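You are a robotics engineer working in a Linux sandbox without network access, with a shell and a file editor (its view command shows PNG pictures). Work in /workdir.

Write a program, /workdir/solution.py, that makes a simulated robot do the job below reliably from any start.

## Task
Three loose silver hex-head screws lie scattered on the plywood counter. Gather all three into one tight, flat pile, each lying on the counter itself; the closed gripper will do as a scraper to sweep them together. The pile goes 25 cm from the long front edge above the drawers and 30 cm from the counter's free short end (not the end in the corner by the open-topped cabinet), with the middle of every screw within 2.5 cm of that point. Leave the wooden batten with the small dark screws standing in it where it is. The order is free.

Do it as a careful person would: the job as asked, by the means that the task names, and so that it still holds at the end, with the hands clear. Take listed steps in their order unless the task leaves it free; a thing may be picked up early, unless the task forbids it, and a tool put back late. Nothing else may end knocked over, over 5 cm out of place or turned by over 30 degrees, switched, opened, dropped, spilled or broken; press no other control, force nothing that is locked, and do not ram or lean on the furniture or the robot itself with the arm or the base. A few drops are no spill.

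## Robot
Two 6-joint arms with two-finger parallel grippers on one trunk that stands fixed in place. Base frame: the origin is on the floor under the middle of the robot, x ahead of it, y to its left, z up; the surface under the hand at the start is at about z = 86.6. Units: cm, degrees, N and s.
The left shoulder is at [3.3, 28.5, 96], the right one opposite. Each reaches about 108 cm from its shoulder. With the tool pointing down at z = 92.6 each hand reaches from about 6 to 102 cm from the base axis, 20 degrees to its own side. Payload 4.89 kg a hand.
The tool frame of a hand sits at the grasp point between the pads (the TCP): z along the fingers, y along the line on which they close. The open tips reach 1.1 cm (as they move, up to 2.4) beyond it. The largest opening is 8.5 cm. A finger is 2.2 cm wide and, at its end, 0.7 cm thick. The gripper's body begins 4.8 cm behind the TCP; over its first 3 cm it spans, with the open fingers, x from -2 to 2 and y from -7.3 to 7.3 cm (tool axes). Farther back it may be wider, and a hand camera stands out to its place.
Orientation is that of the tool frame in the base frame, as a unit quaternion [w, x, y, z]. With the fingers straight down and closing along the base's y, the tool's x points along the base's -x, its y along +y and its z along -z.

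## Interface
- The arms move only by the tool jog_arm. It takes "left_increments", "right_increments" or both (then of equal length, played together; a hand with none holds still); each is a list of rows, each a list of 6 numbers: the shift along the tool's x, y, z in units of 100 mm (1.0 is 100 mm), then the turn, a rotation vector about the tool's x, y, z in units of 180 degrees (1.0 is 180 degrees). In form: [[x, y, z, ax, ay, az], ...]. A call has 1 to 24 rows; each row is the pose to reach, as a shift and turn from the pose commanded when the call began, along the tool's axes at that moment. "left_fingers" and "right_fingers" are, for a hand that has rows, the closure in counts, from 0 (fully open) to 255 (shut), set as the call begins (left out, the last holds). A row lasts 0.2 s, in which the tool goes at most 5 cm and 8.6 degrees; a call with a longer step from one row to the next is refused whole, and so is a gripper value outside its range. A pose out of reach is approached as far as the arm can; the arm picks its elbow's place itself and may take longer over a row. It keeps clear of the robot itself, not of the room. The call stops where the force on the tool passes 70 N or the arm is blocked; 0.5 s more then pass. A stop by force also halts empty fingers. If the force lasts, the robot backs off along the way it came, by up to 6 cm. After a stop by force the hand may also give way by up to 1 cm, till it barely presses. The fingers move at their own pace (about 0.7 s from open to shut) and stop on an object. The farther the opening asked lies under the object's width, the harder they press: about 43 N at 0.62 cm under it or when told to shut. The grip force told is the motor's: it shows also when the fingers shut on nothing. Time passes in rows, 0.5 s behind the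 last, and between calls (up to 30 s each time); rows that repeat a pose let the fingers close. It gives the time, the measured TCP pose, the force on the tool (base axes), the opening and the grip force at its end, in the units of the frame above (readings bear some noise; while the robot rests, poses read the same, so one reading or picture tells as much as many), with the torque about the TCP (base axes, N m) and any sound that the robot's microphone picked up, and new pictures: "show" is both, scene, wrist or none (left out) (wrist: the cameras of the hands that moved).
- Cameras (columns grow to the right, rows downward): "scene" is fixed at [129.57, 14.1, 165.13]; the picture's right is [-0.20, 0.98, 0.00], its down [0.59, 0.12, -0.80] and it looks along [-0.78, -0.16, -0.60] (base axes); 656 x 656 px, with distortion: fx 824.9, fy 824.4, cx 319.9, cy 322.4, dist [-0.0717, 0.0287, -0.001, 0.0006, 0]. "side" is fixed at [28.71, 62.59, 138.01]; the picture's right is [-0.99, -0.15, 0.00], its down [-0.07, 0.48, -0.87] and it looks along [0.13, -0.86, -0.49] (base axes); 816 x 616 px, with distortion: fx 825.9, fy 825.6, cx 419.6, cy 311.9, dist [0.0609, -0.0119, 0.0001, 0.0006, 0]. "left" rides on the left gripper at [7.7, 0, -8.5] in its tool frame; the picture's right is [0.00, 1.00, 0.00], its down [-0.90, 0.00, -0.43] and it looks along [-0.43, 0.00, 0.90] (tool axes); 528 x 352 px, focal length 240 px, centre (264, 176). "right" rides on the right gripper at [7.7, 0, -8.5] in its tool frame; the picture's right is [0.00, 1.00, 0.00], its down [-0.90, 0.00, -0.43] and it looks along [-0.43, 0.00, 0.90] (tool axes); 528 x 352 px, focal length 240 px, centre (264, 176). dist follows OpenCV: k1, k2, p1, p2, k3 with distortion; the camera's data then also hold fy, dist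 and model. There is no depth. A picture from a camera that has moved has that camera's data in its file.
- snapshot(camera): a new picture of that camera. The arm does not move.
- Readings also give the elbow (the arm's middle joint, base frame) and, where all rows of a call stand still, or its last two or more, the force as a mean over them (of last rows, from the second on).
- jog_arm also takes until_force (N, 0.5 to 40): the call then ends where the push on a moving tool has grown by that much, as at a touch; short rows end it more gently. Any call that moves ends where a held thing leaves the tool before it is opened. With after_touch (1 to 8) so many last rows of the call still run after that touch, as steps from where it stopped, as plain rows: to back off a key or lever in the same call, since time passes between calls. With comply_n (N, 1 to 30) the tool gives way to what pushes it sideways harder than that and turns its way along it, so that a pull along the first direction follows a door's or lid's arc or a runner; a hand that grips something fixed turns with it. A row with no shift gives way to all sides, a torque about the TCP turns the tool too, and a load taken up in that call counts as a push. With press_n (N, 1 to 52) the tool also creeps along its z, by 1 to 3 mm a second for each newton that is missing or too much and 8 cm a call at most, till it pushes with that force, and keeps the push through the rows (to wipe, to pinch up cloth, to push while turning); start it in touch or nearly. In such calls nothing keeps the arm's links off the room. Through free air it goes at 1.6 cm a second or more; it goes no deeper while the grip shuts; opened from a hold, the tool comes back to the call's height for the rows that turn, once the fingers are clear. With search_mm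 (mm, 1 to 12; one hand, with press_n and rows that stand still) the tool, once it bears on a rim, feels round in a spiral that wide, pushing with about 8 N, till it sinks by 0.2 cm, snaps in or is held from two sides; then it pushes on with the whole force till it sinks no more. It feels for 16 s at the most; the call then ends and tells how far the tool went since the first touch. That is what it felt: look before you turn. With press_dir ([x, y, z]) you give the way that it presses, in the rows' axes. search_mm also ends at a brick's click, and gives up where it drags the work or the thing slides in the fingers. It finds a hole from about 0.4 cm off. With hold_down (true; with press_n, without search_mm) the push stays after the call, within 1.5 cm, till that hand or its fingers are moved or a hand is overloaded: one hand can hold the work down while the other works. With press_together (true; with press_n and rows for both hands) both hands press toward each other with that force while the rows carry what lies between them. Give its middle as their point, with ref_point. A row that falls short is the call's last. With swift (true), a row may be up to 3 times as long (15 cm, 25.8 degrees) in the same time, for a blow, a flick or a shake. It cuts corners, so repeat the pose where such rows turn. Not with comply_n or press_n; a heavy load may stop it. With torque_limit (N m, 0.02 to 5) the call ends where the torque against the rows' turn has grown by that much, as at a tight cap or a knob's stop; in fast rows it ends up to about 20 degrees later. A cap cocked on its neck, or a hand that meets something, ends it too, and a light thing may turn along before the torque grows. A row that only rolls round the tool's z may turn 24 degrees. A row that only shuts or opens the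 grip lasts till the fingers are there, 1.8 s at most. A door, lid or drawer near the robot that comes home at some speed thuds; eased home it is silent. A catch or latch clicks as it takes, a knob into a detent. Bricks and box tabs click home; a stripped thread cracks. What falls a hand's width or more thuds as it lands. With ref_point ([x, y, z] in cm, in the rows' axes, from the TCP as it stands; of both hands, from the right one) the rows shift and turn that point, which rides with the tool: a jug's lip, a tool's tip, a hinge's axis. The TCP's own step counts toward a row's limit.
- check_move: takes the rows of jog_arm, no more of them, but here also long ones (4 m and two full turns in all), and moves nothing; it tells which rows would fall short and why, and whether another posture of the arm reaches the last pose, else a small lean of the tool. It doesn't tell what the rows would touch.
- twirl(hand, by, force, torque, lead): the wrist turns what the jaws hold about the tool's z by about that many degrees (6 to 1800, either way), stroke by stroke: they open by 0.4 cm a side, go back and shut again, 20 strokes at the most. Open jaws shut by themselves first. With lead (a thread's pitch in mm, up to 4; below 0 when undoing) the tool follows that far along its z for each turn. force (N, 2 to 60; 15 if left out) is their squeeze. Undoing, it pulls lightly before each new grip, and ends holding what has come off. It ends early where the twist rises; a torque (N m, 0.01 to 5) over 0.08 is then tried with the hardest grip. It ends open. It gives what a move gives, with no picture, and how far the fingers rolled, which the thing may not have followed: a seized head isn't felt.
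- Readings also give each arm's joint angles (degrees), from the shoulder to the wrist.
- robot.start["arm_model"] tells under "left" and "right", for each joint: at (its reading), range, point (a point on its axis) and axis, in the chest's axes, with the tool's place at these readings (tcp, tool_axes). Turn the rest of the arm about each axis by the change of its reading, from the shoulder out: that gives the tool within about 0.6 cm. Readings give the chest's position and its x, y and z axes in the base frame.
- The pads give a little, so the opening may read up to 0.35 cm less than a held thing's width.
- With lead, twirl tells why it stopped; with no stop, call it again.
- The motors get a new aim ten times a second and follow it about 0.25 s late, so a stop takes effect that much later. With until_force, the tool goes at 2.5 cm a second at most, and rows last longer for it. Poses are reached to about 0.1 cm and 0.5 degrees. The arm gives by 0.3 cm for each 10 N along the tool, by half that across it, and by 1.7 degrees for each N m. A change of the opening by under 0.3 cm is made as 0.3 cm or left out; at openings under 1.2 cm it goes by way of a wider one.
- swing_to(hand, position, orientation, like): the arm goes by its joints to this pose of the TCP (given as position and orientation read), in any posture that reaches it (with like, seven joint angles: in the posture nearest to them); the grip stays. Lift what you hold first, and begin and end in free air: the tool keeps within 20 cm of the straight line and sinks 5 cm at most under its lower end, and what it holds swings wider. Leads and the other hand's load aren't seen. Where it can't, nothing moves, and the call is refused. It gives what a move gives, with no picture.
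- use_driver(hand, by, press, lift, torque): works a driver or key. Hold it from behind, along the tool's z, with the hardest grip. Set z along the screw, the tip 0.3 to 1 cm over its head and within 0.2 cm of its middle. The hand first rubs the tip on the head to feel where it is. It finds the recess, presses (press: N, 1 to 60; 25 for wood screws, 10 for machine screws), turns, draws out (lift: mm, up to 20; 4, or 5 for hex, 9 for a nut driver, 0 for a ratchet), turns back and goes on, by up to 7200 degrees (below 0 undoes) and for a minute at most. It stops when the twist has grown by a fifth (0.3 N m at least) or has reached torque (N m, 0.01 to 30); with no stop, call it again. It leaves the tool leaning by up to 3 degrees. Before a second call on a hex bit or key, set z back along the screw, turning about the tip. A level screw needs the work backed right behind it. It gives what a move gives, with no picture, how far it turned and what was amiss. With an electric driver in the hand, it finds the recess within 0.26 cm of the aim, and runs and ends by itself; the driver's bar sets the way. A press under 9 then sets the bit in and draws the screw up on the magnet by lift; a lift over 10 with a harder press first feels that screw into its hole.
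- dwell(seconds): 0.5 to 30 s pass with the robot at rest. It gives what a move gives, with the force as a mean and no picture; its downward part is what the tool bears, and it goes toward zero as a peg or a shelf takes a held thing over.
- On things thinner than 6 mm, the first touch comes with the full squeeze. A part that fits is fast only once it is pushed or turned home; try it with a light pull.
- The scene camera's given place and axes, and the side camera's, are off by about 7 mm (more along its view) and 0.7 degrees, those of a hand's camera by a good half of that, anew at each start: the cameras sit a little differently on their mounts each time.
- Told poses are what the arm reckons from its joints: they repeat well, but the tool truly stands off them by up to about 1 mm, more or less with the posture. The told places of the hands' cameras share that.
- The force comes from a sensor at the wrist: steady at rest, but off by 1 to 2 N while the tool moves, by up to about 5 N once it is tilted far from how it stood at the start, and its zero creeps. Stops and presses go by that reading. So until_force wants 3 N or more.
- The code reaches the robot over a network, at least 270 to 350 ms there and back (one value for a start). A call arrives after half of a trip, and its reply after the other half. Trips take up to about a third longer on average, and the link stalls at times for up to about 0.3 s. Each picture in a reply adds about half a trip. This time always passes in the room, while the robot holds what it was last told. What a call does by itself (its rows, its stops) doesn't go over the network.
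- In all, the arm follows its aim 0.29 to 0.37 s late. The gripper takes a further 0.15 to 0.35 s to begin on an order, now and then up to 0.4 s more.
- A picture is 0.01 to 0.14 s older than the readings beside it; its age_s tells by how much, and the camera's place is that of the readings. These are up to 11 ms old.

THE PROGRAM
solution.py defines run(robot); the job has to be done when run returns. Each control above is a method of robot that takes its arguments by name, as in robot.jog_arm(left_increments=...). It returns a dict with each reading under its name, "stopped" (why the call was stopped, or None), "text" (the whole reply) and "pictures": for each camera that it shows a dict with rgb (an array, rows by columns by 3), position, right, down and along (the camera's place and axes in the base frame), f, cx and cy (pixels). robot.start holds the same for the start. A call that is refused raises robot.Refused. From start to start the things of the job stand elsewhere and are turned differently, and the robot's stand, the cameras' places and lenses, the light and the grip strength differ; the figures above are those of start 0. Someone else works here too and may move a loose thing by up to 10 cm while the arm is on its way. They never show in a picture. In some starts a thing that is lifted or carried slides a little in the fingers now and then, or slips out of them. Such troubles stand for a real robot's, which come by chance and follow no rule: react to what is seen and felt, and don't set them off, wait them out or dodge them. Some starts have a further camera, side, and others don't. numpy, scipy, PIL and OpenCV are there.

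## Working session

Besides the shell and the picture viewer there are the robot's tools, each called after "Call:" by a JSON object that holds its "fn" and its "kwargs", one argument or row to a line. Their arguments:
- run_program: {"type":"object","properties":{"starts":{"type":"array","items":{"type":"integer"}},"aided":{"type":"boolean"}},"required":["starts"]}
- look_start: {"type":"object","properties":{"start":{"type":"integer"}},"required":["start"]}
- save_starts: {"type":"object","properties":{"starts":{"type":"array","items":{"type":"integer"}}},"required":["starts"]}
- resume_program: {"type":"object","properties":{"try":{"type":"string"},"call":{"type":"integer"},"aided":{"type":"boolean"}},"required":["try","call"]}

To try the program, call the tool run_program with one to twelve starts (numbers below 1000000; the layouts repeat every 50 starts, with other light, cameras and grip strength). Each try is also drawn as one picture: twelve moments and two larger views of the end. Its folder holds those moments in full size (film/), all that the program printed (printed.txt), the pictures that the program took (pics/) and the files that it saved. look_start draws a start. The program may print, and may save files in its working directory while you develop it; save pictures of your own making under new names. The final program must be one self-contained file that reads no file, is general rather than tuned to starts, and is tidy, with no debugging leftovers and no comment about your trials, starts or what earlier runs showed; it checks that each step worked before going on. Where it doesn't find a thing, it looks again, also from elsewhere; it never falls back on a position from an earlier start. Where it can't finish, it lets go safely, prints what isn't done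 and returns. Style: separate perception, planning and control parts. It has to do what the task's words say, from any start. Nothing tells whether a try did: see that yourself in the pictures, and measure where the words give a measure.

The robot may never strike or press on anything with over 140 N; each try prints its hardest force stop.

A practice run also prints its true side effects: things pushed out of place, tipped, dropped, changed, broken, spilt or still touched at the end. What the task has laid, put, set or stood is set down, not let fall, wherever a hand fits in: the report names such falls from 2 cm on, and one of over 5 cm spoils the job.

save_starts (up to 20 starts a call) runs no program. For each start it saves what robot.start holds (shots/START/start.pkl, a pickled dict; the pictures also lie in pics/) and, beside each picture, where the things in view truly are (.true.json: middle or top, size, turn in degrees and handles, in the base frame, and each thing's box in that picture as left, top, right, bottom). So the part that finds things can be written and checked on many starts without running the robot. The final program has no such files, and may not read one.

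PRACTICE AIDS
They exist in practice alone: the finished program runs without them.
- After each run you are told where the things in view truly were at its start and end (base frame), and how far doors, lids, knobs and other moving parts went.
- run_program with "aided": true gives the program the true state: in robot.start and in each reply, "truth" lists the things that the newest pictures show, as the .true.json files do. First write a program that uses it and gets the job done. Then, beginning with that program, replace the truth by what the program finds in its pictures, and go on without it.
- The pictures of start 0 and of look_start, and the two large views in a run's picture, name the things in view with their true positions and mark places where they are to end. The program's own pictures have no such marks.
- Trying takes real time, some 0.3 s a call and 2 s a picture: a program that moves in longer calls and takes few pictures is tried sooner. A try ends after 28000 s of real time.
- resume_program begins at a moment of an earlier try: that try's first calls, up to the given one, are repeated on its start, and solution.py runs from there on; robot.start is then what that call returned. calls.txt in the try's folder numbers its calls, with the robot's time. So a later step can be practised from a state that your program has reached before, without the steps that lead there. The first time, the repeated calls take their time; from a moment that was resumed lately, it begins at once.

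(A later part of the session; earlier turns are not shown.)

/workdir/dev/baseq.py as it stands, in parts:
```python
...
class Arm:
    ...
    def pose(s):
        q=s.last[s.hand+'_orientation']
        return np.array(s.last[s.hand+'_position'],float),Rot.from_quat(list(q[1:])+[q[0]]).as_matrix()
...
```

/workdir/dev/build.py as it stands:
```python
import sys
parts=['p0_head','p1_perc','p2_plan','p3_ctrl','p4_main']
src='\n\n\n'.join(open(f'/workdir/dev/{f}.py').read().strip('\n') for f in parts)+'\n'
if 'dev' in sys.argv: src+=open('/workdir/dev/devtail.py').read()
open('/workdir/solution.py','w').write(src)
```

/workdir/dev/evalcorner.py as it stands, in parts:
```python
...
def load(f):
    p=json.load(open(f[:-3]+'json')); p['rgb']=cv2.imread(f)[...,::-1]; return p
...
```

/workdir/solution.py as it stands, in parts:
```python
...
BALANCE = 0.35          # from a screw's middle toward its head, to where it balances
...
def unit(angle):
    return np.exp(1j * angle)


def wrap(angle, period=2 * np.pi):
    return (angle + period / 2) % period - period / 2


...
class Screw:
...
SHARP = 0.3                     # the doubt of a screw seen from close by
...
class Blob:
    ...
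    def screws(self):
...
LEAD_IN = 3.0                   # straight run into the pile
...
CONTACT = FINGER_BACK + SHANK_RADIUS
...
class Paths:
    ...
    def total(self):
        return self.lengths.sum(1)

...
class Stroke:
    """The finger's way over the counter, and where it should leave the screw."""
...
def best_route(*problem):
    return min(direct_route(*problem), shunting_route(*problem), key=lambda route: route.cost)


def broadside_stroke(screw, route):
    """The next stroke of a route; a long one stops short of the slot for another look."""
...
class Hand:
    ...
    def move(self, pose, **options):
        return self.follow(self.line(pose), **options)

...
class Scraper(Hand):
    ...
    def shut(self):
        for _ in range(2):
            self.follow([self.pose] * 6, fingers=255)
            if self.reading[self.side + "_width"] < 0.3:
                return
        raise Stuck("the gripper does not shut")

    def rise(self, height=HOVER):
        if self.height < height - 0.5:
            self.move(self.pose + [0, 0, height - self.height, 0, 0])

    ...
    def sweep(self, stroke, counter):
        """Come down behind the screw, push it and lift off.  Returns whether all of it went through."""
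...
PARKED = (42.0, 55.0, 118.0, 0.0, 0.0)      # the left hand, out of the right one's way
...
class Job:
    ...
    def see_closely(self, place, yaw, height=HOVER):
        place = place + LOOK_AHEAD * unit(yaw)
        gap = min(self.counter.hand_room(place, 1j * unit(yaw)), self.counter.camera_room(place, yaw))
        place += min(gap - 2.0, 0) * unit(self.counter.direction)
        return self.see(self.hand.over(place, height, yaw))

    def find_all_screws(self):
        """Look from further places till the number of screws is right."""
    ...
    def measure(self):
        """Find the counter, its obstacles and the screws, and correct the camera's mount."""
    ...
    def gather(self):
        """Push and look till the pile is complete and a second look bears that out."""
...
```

Call:
{"fn": "run_program", "kwargs": {
  "starts": [14,15,16,17,18,21],
  "aided": true
}}

```text
start 14: the program ran to its end; ended at 314 s after 97 calls; force stops 0; side effects: none; picture: runs/014_start14/film.png
truly, at the start (base frame, cm): lag screw middle [30.9, -9.9, 87.3], turned 110.0 degrees; lag screw middle [28.1, 11.8, 87.3], turned 110.0 degrees; lag screw middle [56.8, 6.3, 87.3], turned 110.0 degrees; first cleat screw middle [50.8, 20.3, 92.2], slid to 0.0 (shut 0.0, open 1.8); second cleat screw middle [50.3, 30.3, 92.2], slid to 0.0 (shut 0.0, open 1.8); cabinet cleat middle [50.0, 35.3, 88.5], turned 93.0 degrees; third cleat screw middle [49.7, 40.3, 92.2], slid to 0.0 (shut 0.0, open 1.8); end cabinet drawer middle [42.7, 3.0, 74.4], slid to 0.0 (shut 0.0, open 42.0)
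truly, at the end (base frame, cm): lag screw middle [44.8, -5.7, 87.1], turned 136.0 degrees; lag screw middle [47.2, -3.9, 87.1], turned 141.0 degrees; lag screw middle [46.3, -5.3, 87.3], turned -45.0 degrees; fourth cleat screw middle [49.2, 50.3, 92.2], slid to 0.0 (shut 0.0, open 1.8); first cleat screw middle [50.8, 20.3, 92.2], slid to 0.0 (shut 0.0, open 1.8); third cleat screw middle [49.7, 40.3, 92.2], slid to 0.0 (shut 0.0, open 1.8); cabinet cleat middle [50.0, 35.3, 88.5], turned 93.0 degrees; second cleat screw middle [50.3, 30.3, 92.2], slid to 0.0 (shut 0.0, open 1.8); end cabinet drawer middle [42.7, 3.0, 74.4], slid to 0.0 (shut 0.0, open 42.0); knob cabinet top drawer middle [42.9, 59.0, 75.6], slid to 0.0 (shut 0.0, open 42.0)
truly, parts that move: first cleat screw slides from 0 (shut) to 18 (open) mm: 0 at the start, 0 to 0 on the way, 0 at the end; second cleat screw slides from 0 (shut) to 18 (open) mm: 0 at the start, 0 to 0 on the way, 0 at the end; third cleat screw slides from 0 (shut) to 18 (open) mm: 0 at the start, 0 to 0 on the way, 0 at the end; end cabinet drawer slides from 0 (shut) to 420 (open) mm: 0 at the start, 0 to 0 on the way, 0 at the end; knob cabinet top drawer slides from 0 (shut) to 420 (open) mm: 0 at the start, 0 to 0 on the way, 0 at the end; fourth cleat screw slides from 0 (shut) to 18 (open) mm: 0 at the start, 0 to 0 on the way, 0 at the end
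 L11 T-45 hs-1 e -0.0 -0.2 1 -9.8,14.8/-115
CHAOS near (1.4-0.9j)
BLOCKED L10 T-2 hs-1 e -10.2 -0.1 2 -9.6,14.7/-115
search ((28+25j), 90)
search ((28+26j), -90)
search ((28+44j), -90)
search ((20+35j), 0)
 L10 T-3 hs-1 e -0.0 0.5 3 -1.5,11.7/-114
 L13 T-79 hs-1 e -0.2 0.1 2 2.5,3.8/169
CHAOS far (4.8-7.8j)
 L7 T-34 hs-1 e -17.7 -9.8 155 10.8,11.2/-70
search ((28+25j), 90)
search ((28+26j), -90)
 L7 T-34 hs-1 e -0.0 0.0 2 0.4,-0.4/137
 L12 T34 hs+1 e -0.1 0.0 -2 4.1,4.5/-38
 L6 T-2 hs+1 e -0.1 -0.1 -2 1.2,1.0/-41
CHAOS belief (1.2+1j) -> (1.4+11j)
 L9 T-33 hs-1 e 0.0 -0.4 0 -9.7,-5.5/-102
CHAOS land (2.5-0.2j)
BLOCKED L8 T46 hs-1 e 3.9 2.4 -167 0.4,-0.4/136
search ((28+25j), 90)
search ((28+26j), -90)
 L8 T46 hs-1 e 0.0 0.2 2 -4.2,-4.2/-54
 L6 T10 hs-1 e -0.1 0.3 2 -1.3,-0.9/-42
Done: the screws lie 1.6, 0.5, 1.5 cm from the goal.
goal (46.01-4.79j) depth 61.25 level 86.60 pics 35

start 15: the program ran to its end; ended at 303 s after 91 calls; force stops 0; side effects: none; picture: runs/014_start15/film.png
truly, at the start (base frame, cm): lag screw middle [38.1, -6.1, 87.3], turned 110.0 degrees; kitchen sub-top top [58.0, 80.0, 86.6], turned 90.0 degrees; lag screw middle [40.2, 8.6, 87.3], turned 110.0 degrees; lag screw middle [59.9, -3.0, 87.3], turned 110.0 degrees; first cleat screw middle [55.8, 18.7, 92.2], slid to 0.0 (shut 0.0, open 1.8); second cleat screw middle [55.3, 28.7, 92.2], slid to 0.0 (shut 0.0, open 1.8); cabinet cleat middle [55.0, 33.7, 88.5], turned 93.0 degrees; third cleat screw middle [54.7, 38.7, 92.2], slid to 0.0 (shut 0.0, open 1.8); fourth cleat screw middle [54.2, 48.7, 92.2], slid to 0.0 (shut 0.0, open 1.8); end cabinet drawer middle [47.7, -2.0, 74.4], slid to 0.0 (shut 0.0, open 42.0)
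truly, at the end (base frame, cm): lag screw middle [51.1, -9.8, 87.2], turned 59.0 degrees; kitchen sub-top top [58.0, 80.0, 86.6], turned 90.0 degrees; lag screw middle [52.3, -10.4, 87.3], turned 67.0 degrees; lag screw middle [49.6, -9.3, 87.3], turned -119.0 degrees; fourth cleat screw middle [54.2, 48.7, 92.2], slid to 0.0 (shut 0.0, open 1.8); third cleat screw middle [54.7, 38.7, 92.2], slid to 0.0 (shut 0.0, open 1.8); first cleat screw middle [55.8, 18.7, 92.2], slid to 0.0 (shut 0.0, open 1.8); end cabinet drawer middle [47.7, -2.0, 74.4], slid to 0.0 (shut 0.0, open 42.0); cabinet cleat middle [55.0, 33.7, 88.5], turned 93.0 degrees; second cleat screw middle [55.3, 28.7, 92.2], slid to 0.0 (shut 0.0, open 1.8); knob cabinet top drawer middle [47.9, 54.0, 75.6], slid to 0.0 (shut 0.0, open 42.0)
truly, parts that move: first cleat screw slides from 0 (shut) to 18 (open) mm: 0 at the start, 0 to 0 on the way, 0 at the end; second cleat screw slides from 0 (shut) to 18 (open) mm: 0 at the start, 0 to 0 on the way, 0 at the end; third cleat screw slides from 0 (shut) to 18 (open) mm: 0 at the start, 0 to 0 on the way, 0 at the end; fourth cleat screw slides from 0 (shut) to 18 (open) mm: 0 at the start, 0 to 0 on the way, 0 at the end; end cabinet drawer slides from 0 (shut) to 420 (open) mm: 0 at the start, 0 to 0 on the way, 0 at the end; knob cabinet top drawer slides from 0 (shut) to 420 (open) mm: 0 at the start, 0 to 0 on the way, 0 at the end
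 L12 T-48 hs-1 e -0.0 -0.0 2 -3.9,2.2/-118
CHAOS land (2.4-0.8j)
BLOCKED L6 T-2 hs-1 e -6.9 -0.5 2 -3.9,2.2/-118
 L6 T-3 hs-1 e -0.1 0.1 3 0.0,0.1/-117
 L10 T63 hs+1 e -0.0 -0.1 -2 -15.5,12.8/-8
CHAOS far (4.5+7j)
 L11 T64 hs+1 e -6.1 -4.4 -64 -15.5,12.8/-8
 L11 T64 hs+1 e 0.1 -0.0 -1 -12.4,5.9/55
 L9 T12 hs+1 e -0.1 0.1 -1 -5.3,2.8/66
 L6 T-5 hs+1 e 0.0 -0.3 -1 -1.4,0.5/60
CHAOS near (-2.4-0.2j)
 L14 T-86 hs-1 e 0.0 1.3 12 16.4,3.2/-146
CHAOS belief (-1.4+0.5j) -> (-10.5-3.7j)
 L9 T53 hs-1 e -0.1 0.3 1 21.9,0.5/-92
 L10 T20 hs+1 e -0.1 0.1 -3 13.7,-1.8/-74
search ((28+25j), 90)
 L11 T-34 hs+1 e -0.0 0.0 -2 5.4,-2.7/-110
 L6 T-4 hs+1 e -0.1 -0.4 -1 1.4,-0.6/-114
Done: the screws lie 0.1, 1.4, 1.6 cm from the goal.
goal (50.98-9.84j) depth 61.5 level 86.62 pics 29

start 16: the program ran to its end; ended at 295 s after 87 calls; force stops 0; side effects: none; picture: runs/014_start16/film.png
truly, at the start (base frame, cm): lag screw middle [32.7, -7.5, 87.3], turned 110.0 degrees; lag screw middle [31.4, 12.8, 87.3], turned 110.0 degrees; lag screw middle [56.8, 3.7, 87.3], turned 110.0 degrees; first cleat screw middle [50.8, 21.5, 92.2], slid to 0.0 (shut 0.0, open 1.8); second cleat screw middle [50.2, 31.5, 92.2], slid to 0.0 (shut 0.0, open 1.8); cabinet cleat middle [50.0, 36.5, 88.5], turned 93.0 degrees; third cleat screw middle [49.7, 41.5, 92.2], slid to 0.0 (shut 0.0, open 1.8); hammer middle [89.0, 20.0, 104.6], turned 92.0 degrees; fourth cleat screw middle [49.2, 51.5, 92.2], slid to 0.0 (shut 0.0, open 1.8); carpenter pencil middle [88.8, 51.0, 103.3], turned 98.0 degrees
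truly, at the end (base frame, cm): lag screw middle [44.6, -5.3, 87.2], turned 121.0 degrees; lag screw middle [47.2, -3.9, 87.3], turned 116.0 degrees; lag screw middle [46.3, -5.3, 87.3], turned -59.0 degrees; fourth cleat screw middle [49.2, 51.5, 92.2], slid to 0.0 (shut 0.0, open 1.8); third cleat screw middle [49.7, 41.5, 92.2], slid to 0.0 (shut 0.0, open 1.8); first cleat screw middle [50.8, 21.5, 92.2], slid to 0.0 (shut 0.0, open 1.8); cabinet cleat middle [50.0, 36.5, 88.5], turned 93.0 degrees; second cleat screw middle [50.2, 31.5, 92.2], slid to 0.0 (shut 0.0, open 1.8); end cabinet drawer middle [42.7, 3.0, 74.4], slid to 0.0 (shut 0.0, open 42.0)
truly, parts that move: first cleat screw slides from 0 (shut) to 18 (open) mm: 0 at the start, 0 to 0 on the way, 0 at the end; second cleat screw slides from 0 (shut) to 18 (open) mm: 0 at the start, 0 to 0 on the way, 0 at the end; third cleat screw slides from 0 (shut) to 18 (open) mm: 0 at the start, 0 to 0 on the way, 0 at the end; fourth cleat screw slides from 0 (shut) to 18 (open) mm: 0 at the start, 0 to 0 on the way, 0 at the end; knob cabinet top drawer slides from 0 (shut) to 420 (open) mm: 0 at the start, 0 to 0 on the way, 0 at the end; end cabinet drawer slides from 0 (shut) to 420 (open) mm: 0 at the start, 0 to 0 on the way, 0 at the end
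CHAOS land (2.1+1.7j)
BLOCKED L11 T-48 hs-1 e -8.9 -4.6 50 -14.4,17.8/-70
 L11 T-51 hs-1 e -0.1 -0.3 2 -6.6,15.7/-118
CHAOS belief (-13.4-2.6j) -> (-3.9+0.5j)
 L11 T-13 hs-1 e -0.0 0.7 3 1.5,11.9/-128
CHAOS far (-9.9+0.9j)
 L13 T-82 hs-1 e 1.5 4.0 139 -3.9,0.5/-70
search ((28+25j), 90)
search ((28+26j), -90)
 L13 T-79 hs-1 e 0.0 0.2 2 3.4,3.0/154
CHAOS near (-1.5-1.6j)
BLOCKED L7 T-34 hs-1 e -6.6 -2.0 34 3.4,2.9/154
 L7 T-34 hs-1 e 0.0 0.1 2 0.3,-0.5/122
 L10 T24 hs+1 e 0.1 0.4 -1 5.2,2.9/-47
 L6 T-17 hs+1 e 0.1 -0.5 -2 1.1,0.9/-66
 L11 T-6 hs-1 e -0.0 -0.4 -1 -5.4,-2.8/-77
 L6 T18 hs-1 e -0.1 0.4 2 -1.5,-0.5/-57
Done: the screws lie 0.6, 1.4, 1.6 cm from the goal.
goal (45.98-4.87j) depth 61.25 level 86.59 pics 32

start 17: the program ran to its end; ended at 301 s after 94 calls; force stops 0; side effects: none; picture: runs/014_start17/film.png
truly, at the start (base frame, cm): lag screw middle [37.8, -8.1, 87.3], turned 110.0 degrees; kitchen sub-top top [58.0, 85.0, 86.6], turned 90.0 degrees; lag screw middle [35.9, 15.6, 87.3], turned 110.0 degrees; lag screw middle [66.2, 4.4, 87.3], turned 110.0 degrees; first cleat screw middle [55.8, 20.8, 92.2], slid to 0.0 (shut 0.0, open 1.8); second cleat screw middle [55.3, 30.8, 92.2], slid to 0.0 (shut 0.0, open 1.8); third cleat screw middle [54.7, 40.8, 92.2], slid to 0.0 (shut 0.0, open 1.8); cabinet cleat middle [55.0, 35.8, 88.5], turned 93.0 degrees; fourth cleat screw middle [54.2, 50.8, 92.2], slid to 0.0 (shut 0.0, open 1.8); end cabinet drawer middle [47.7, 3.0, 74.4], slid to 0.0 (shut 0.0, open 42.0)
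truly, at the end (base frame, cm): lag screw middle [49.9, -5.8, 87.2], turned -71.0 degrees; kitchen sub-top top [58.0, 85.0, 86.6], turned 90.0 degrees; lag screw middle [51.2, -5.0, 87.2], turned 101.0 degrees; lag screw middle [52.5, -5.1, 87.2], turned 108.0 degrees; fourth cleat screw middle [54.2, 50.8, 92.2], slid to 0.0 (shut 0.0, open 1.8); first cleat screw middle [55.8, 20.8, 92.2], slid to 0.0 (shut 0.0, open 1.8); third cleat screw middle [54.7, 40.8, 92.2], slid to 0.0 (shut 0.0, open 1.8); cabinet cleat middle [55.0, 35.8, 88.5], turned 93.0 degrees; end cabinet drawer middle [47.7, 3.0, 74.4], slid to 0.0 (shut 0.0, open 42.0); second cleat screw middle [55.3, 30.8, 92.2], slid to 0.0 (shut 0.0, open 1.8); knob cabinet top drawer middle [47.9, 59.0, 75.6], slid to 0.0 (shut 0.0, open 42.0)
truly, parts that move: first cleat screw slides from 0 (shut) to 18 (open) mm: 0 at the start, 0 to 0 on the way, 0 at the end; second cleat screw slides from 0 (shut) to 18 (open) mm: 0 at the start, 0 to 0 on the way, 0 at the end; third cleat screw slides from 0 (shut) to 18 (open) mm: 0 at the start, 0 to 0 on the way, 0 at the end; fourth cleat screw slides from 0 (shut) to 18 (open) mm: 0 at the start, 0 to 0 on the way, 0 at the end; end cabinet drawer slides from 0 (shut) to 420 (open) mm: 0 at the start, 0 to 0 on the way, 0 at the end; knob cabinet top drawer slides from 0 (shut) to 420 (open) mm: 0 at the start, 0 to 0 on the way, 0 at the end
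 L10 T-8 hs-1 e -0.1 0.3 1 -4.5,-0.8/-77
CHAOS far (5.4+5.1j)
 L7 T2 hs-1 e 10.4 1.4 5 15.0,9.4/-70
 L7 T2 hs-1 e -0.0 -0.2 -3 -0.0,0.0/-78
CHAOS near (-2.5+0.2j)
BLOCKED L8 T29 hs+1 e -7.6 3.0 -28 15.1,9.5/-70
 L8 T34 hs+1 e -0.1 0.4 -3 10.8,5.4/-39
 L9 T-29 hs+1 e 0.0 -0.2 -2 5.7,1.5/-70
CHAOS belief (-15.3+20.8j) -> (-9.2+28.7j)
 L6 T-2 hs+1 e 0.1 0.1 -3 1.4,-0.1/-75
CHAOS land (2.3+1.1j)
BLOCKED L6 T18 hs-1 e -6.6 1.2 -18 -15.0,20.7/-69
 L6 T18 hs-1 e -0.0 0.1 2 -11.3,22.8/-50
 L12 T44 hs+1 e -0.1 0.2 -2 -14.6,13.7/-8
 L12 T36 hs+1 e -0.1 -0.7 -2 -15.0,3.4/25
 L8 T44 hs+1 e -0.1 0.1 4 -11.2,-0.0/73
 L8 T20 hs+1 e 0.0 -0.9 -3 -5.8,-2.1/90
 L6 T18 hs+1 e -0.0 0.2 -2 -1.3,-0.9/107
Done: the screws lie 1.6, 0.0, 1.5 cm from the goal.
goal (51.13-4.91j) depth 61.25 level 86.61 pics 30

start 18: the program ran to its end; ended at 289 s after 91 calls; force stops 0; side effects: none; picture: runs/014_start18/film.png
truly, at the start (base frame, cm): lag screw middle [37.1, -16.6, 87.3], turned 110.0 degrees; kitchen sub-top top [53.0, 80.0, 86.6], turned 90.0 degrees; lag screw middle [36.0, 10.6, 87.3], turned 110.0 degrees; lag screw middle [62.6, 0.3, 87.3], turned 110.0 degrees; first cleat screw middle [50.8, 17.7, 92.2], slid to 0.0 (shut 0.0, open 1.8); second cleat screw middle [50.3, 27.7, 92.2], slid to 0.0 (shut 0.0, open 1.8); cabinet cleat middle [50.0, 32.7, 88.5], turned 93.0 degrees; third cleat screw middle [49.7, 37.7, 92.2], slid to 0.0 (shut 0.0, open 1.8); fourth cleat screw middle [49.2, 47.7, 92.2], slid to 0.0 (shut 0.0, open 1.8); hammer middle [89.0, 15.0, 104.6], turned 92.0 degrees; end cabinet drawer middle [42.7, -2.0, 74.4], slid to 0.0 (shut 0.0, open 42.0); carpenter pencil middle [88.8, 46.0, 103.3], turned 98.0 degrees
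truly, at the end (base frame, cm): lag screw middle [44.9, -11.0, 87.3], turned -64.0 degrees; kitchen sub-top top [53.0, 80.0, 86.6], turned 90.0 degrees; lag screw middle [46.0, -9.9, 87.2], turned 115.0 degrees; lag screw middle [47.2, -8.9, 87.3], turned 117.0 degrees; fourth cleat screw middle [49.2, 47.7, 92.2], slid to 0.0 (shut 0.0, open 1.8); third cleat screw middle [49.7, 37.7, 92.2], slid to 0.0 (shut 0.0, open 1.8); first cleat screw middle [50.8, 17.7, 92.2], slid to 0.0 (shut 0.0, open 1.8); end cabinet drawer middle [42.7, -2.0, 74.4], slid to 0.0 (shut 0.0, open 42.0); cabinet cleat middle [50.0, 32.7, 88.5], turned 93.0 degrees; second cleat screw middle [50.3, 27.7, 92.2], slid to 0.0 (shut 0.0, open 1.8); knob cabinet top drawer middle [42.9, 54.0, 75.6], slid to 0.0 (shut 0.0, open 42.0)
truly, parts that move: first cleat screw slides from 0 (shut) to 18 (open) mm: 0 at the start, 0 to 0 on the way, 0 at the end; second cleat screw slides from 0 (shut) to 18 (open) mm: 0 at the start, 0 to 0 on the way, 0 at the end; third cleat screw slides from 0 (shut) to 18 (open) mm: 0 at the start, 0 to 0 on the way, 0 at the end; fourth cleat screw slides from 0 (shut) to 18 (open) mm: 0 at the start, 0 to 0 on the way, 0 at the end; end cabinet drawer slides from 0 (shut) to 420 (open) mm: 0 at the start, 0 to 0 on the way, 0 at the end; knob cabinet top drawer slides from 0 (shut) to 420 (open) mm: 0 at the start, 0 to 0 on the way, 0 at the end
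 L9 T23 hs-1 e -0.1 0.7 3 -4.3,-1.9/-45
 L8 T-15 hs-1 e 0.1 -0.4 -2 0.0,0.1/-62
CHAOS far (5+6.2j)
 L8 T16 hs+1 e 0.9 2.8 -15 16.6,10.1/-70
CHAOS land (-2.8+0.3j)
BLOCKED L8 T14 hs+1 e -9.0 2.2 -13 16.7,10.3/-69
 L8 T14 hs+1 e -0.1 0.1 -2 11.1,6.7/-58
CHAOS near (-0.8-1.8j)
BLOCKED L8 T1 hs+1 e 4.1 -1.6 -5 0.1,0.2/-62
CHAOS belief (-10.1+20.7j) -> (-13.8+29.9j)
 L8 T1 hs+1 e -0.1 -0.2 -3 5.1,3.1/-60
 L6 T-2 hs+1 e -0.1 -0.1 -2 1.2,1.1/-64
search ((28+25j), 90)
search ((28+26j), -90)
 L14 T73 hs+1 e -0.1 0.3 -2 -14.2,12.3/1
 L13 T18 hs+1 e -0.0 -0.7 -2 -14.4,1.8/17
 L8 T47 hs+1 e -0.0 -0.0 -1 -10.8,-2.5/62
 L8 T48 hs+1 e -0.1 0.1 2 -5.3,-2.8/112
 L7 T5 hs+1 e 0.0 -0.2 -2 -1.1,-1.0/115
Done: the screws lie 0.1, 1.5, 1.5 cm from the goal.
goal (45.98-9.96j) depth 61.25 level 86.58 pics 30

start 21: the program ran to its end; ended at 292 s after 88 calls; force stops 0; side effects: none; picture: runs/014_start21/film.png
truly, at the start (base frame, cm): lag screw middle [41.8, -15.8, 87.3], turned 110.0 degrees; kitchen sub-top top [58.0, 85.0, 86.6], turned 90.0 degrees; lag screw middle [38.8, 10.2, 87.3], turned 110.0 degrees; lag screw middle [67.4, 0.7, 87.3], turned 110.0 degrees; first cleat screw middle [55.8, 19.2, 92.2], slid to 0.0 (shut 0.0, open 1.8); second cleat screw middle [55.3, 29.2, 92.2], slid to 0.0 (shut 0.0, open 1.8); cabinet cleat middle [55.0, 34.2, 88.5], turned 93.0 degrees; third cleat screw middle [54.7, 39.2, 92.2], slid to 0.0 (shut 0.0, open 1.8); cabinet hinge middle [39.4, -16.0, 72.1], turned -2.0 degrees; fourth cleat screw middle [54.2, 49.2, 92.2], slid to 0.0 (shut 0.0, open 1.8); end cabinet drawer middle [47.7, 3.0, 74.4], slid to 0.0 (shut 0.0, open 42.0)
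truly, at the end (base frame, cm): lag screw middle [49.9, -6.1, 87.2], turned 152.0 degrees; kitchen sub-top top [58.0, 85.0, 86.6], turned 90.0 degrees; lag screw middle [51.0, -5.4, 87.2], turned -33.0 degrees; lag screw middle [51.5, -3.8, 87.2], turned 143.0 degrees; fourth cleat screw middle [54.2, 49.2, 92.2], slid to 0.0 (shut 0.0, open 1.8); first cleat screw middle [55.8, 19.2, 92.2], slid to 0.0 (shut 0.0, open 1.8); third cleat screw middle [54.7, 39.2, 92.2], slid to 0.0 (shut 0.0, open 1.8); second cleat screw middle [55.3, 29.2, 92.2], slid to 0.0 (shut 0.0, open 1.8); end cabinet drawer middle [47.7, 3.0, 74.4], slid to 0.0 (shut 0.0, open 42.0); cabinet cleat middle [55.0, 34.2, 88.5], turned 93.0 degrees; knob cabinet top drawer middle [47.9, 59.0, 75.6], slid to 0.0 (shut 0.0, open 42.0); cabinet hinge middle [39.4, -16.0, 72.1], turned -2.0 degrees
truly, parts that move: first cleat screw slides from 0 (shut) to 18 (open) mm: 0 at the start, 0 to 0 on the way, 0 at the end; second cleat screw slides from 0 (shut) to 18 (open) mm: 0 at the start, 0 to 0 on the way, 0 at the end; third cleat screw slides from 0 (shut) to 18 (open) mm: 0 at the start, 0 to 0 on the way, 0 at the end; fourth cleat screw slides from 0 (shut) to 18 (open) mm: 0 at the start, 0 to 0 on the way, 0 at the end; end cabinet drawer slides from 0 (shut) to 420 (open) mm: 0 at the start, 0 to 0 on the way, 0 at the end; knob cabinet top drawer slides from 0 (shut) to 420 (open) mm: 0 at the start, 0 to 0 on the way, 0 at the end
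 L13 T-59 hs-1 e 0.1 -0.0 3 -3.3,12.1/-126
 L12 T-47 hs-1 e -0.1 0.1 1 0.9,4.4/-172
 L7 T-33 hs-1 e 0.0 0.0 1 0.2,-0.1/156
 L11 T36 hs-1 e -0.0 0.3 1 -2.8,-5.2/-32
 L6 T8 hs-1 e -0.1 0.3 1 -1.2,-1.1/-24
 L9 T-31 hs+1 e -0.1 -0.4 -2 9.9,6.3/-103
CHAOS belief (-1.2-1.1j) -> (-10.9+1.1j)
 L10 T49 hs+1 e -0.1 -0.2 -2 3.3,5.1/-56
search ((28+25j), 90)
CHAOS far (8.3-3.7j)
 L7 T33 hs+1 e 1.5 -8.5 -180 0.3,-0.2/156
search ((28+25j), 90)
search ((28+26j), -90)
CHAOS land (-1.9-1.7j)
BLOCKED L7 T32 hs+1 e 0.6 0.7 0 -1.2,-1.1/-24
CHAOS near (2.5+0.8j)
 L7 T32 hs+1 e 0.1 -1.8 -20 1.2,2.9/-44
 L2 T0 hs+1 e 0.1 -0.1 -1 1.7,2.3/-45
 L2 T0 hs+1 e 0.2 -0.1 5 0.5,1.2/-40
Done: the screws lie 0.4, 1.6, 1.2 cm from the goal.
goal (51.01-4.92j) depth 61.25 level 86.59 pics 29
```

```bash
cd /workdir && cat > dev/prelude.py <<'E'

_quiet=[False]; _print=print
def print(*a,**k):
    if not _quiet[0]: _print(*a,**k)
def _drive(j,k,slot,arrivals,avoid=True):
    for _ in range(9):
        j.find_all_screws(); s=j.screws[k]
        if abs(s.middle-slot)<1.5: return
        if s.doubt>SHARP: j.see_closely(s.middle,j.hand.pose[3]); s=j.screws[k]
        r=best_route(s,slot,arrivals,j.counter,[o for n,o in enumerate(j.screws) if n!=k and (avoid or abs(o.middle-slot)>7)],[])
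        if r.path is None: return
        st=broadside_stroke(s,r); j.hand.sweep(st,j.counter); j.screws[k]=st.outcome; j.see_closely(st.outcome.middle,j.hand.pose[3])
        if r.arrives and r.path.total[0]<=LEAD_IN+3.5: return
def _shove(j,k,toward,length):
    s=j.screws[k]; h=toward+wrap(s.angle+np.pi/2-toward,np.pi); a=unit(h)
    t=s.middle+BALANCE*unit(s.angle)-CONTACT*a; n=int((length+1)/.5)+2
    st=Stroke(np.linspace(t-a,t+length*a,n),np.full(n,h),Screw(s.middle+length*a,s.angle))
    j.hand.sweep(st,j.counter); j.screws[k]=st.outcome; j.see_closely(st.outcome.middle,j.hand.pose[3])
def _do(self):
    self.spare_hand.move(PARKED); self.hand.shut(); self.measure()
    key=round(float(self.hand.robot.start['right_position'][0]),2); name=SCEN[key]; g=self.counter.goal; rng=np.random.default_rng(int(key*100))
    _quiet[0]=True
    far=int(np.argmax([s.middle.real for s in self.screws])); a,b=sorted((k for k in range(3) if k!=far),key=lambda k:self.screws[k].middle.imag)
    T=self.hand.robot.start['truth']; T=T['things'] if isinstance(T,dict) else T
    cleat=[complex(*t['centre'][:2]) for t in T if t['name']=='cabinet cleat'][0]
    if name=='jumble':
        base=rng.uniform(-.5,.5)
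        for k,ang in ((a,base+.6),(far,base+np.pi+rng.uniform(-.2,.6)),(b,base-.9)): _drive(self,k,g+rng.uniform(0,1.5)*unit(rng.uniform(0,7)),[ang],False)
    if name=='batten':
        slot=cleat+(-21+9j)*unit(np.radians(93)); _drive(self,b,slot,[np.radians(15)]); _shove(self,b,0,3.3)
    if name=='batten_end':
        slot=cleat+(-28+0j)*unit(np.radians(93)); _drive(self,far,slot,[np.radians(100)]); _shove(self,far,np.pi/2,4.0)
    if name=='front':
        _shove(self,a,np.pi,(self.screws[a].middle.real-(g.real-18.8))/.94)
    if name=='end':
        _drive(self,a,g-10-14j,[np.radians(-80)]); _shove(self,a,-np.pi/2,self.screws[a].middle.imag-g.imag+18)
    if name=='wall':
        _shove(self,far,0,(g.real+26-self.screws[far].middle.real)/.94)
    _quiet[0]=False
    T=self.hand.reading['truth']; T=T['things'] if isinstance(T,dict) else T
    print('SCENARIO',name,len(_log),[(complex(np.round(s.middle-g,1)),round(np.degrees(s.angle))) for s in self.screws])
    if name!='jumble':
        self.hand.rise(22); self.screws=[]; self.mount=np.zeros(6); self.measure()
    self.gather()
Job.do=_do
_fs=freeing_stroke
def freeing_stroke(*a):
    print('freeing',end=''); return _fs(*a)
E
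cat > dev/scen.py <<'E'
import sys,pickle,os
d={}
for a in sys.argv[1:]:
    n,name=a.split(':'); d[round(float(pickle.load(open(f'/workdir/shots/{n}/start.pkl','rb'))['right_position'][0]),2)]=name
os.system('python3 /workdir/dev/build.py dev')
open('/workdir/solution.py','a').write(f'\nSCEN={d}\n'+open('/workdir/dev/prelude.py').read()); print(d)
E
python3 dev/scen.py 22:jumble 23:jumble 26:batten 28:batten_end 25:front 24:end 27:wall
```

```text
{61.54: 'jumble', 48.86: 'batten_end', 52.0: 'batten', 60.48: 'front', 54.31: 'end', 59.45: 'wall'}
```

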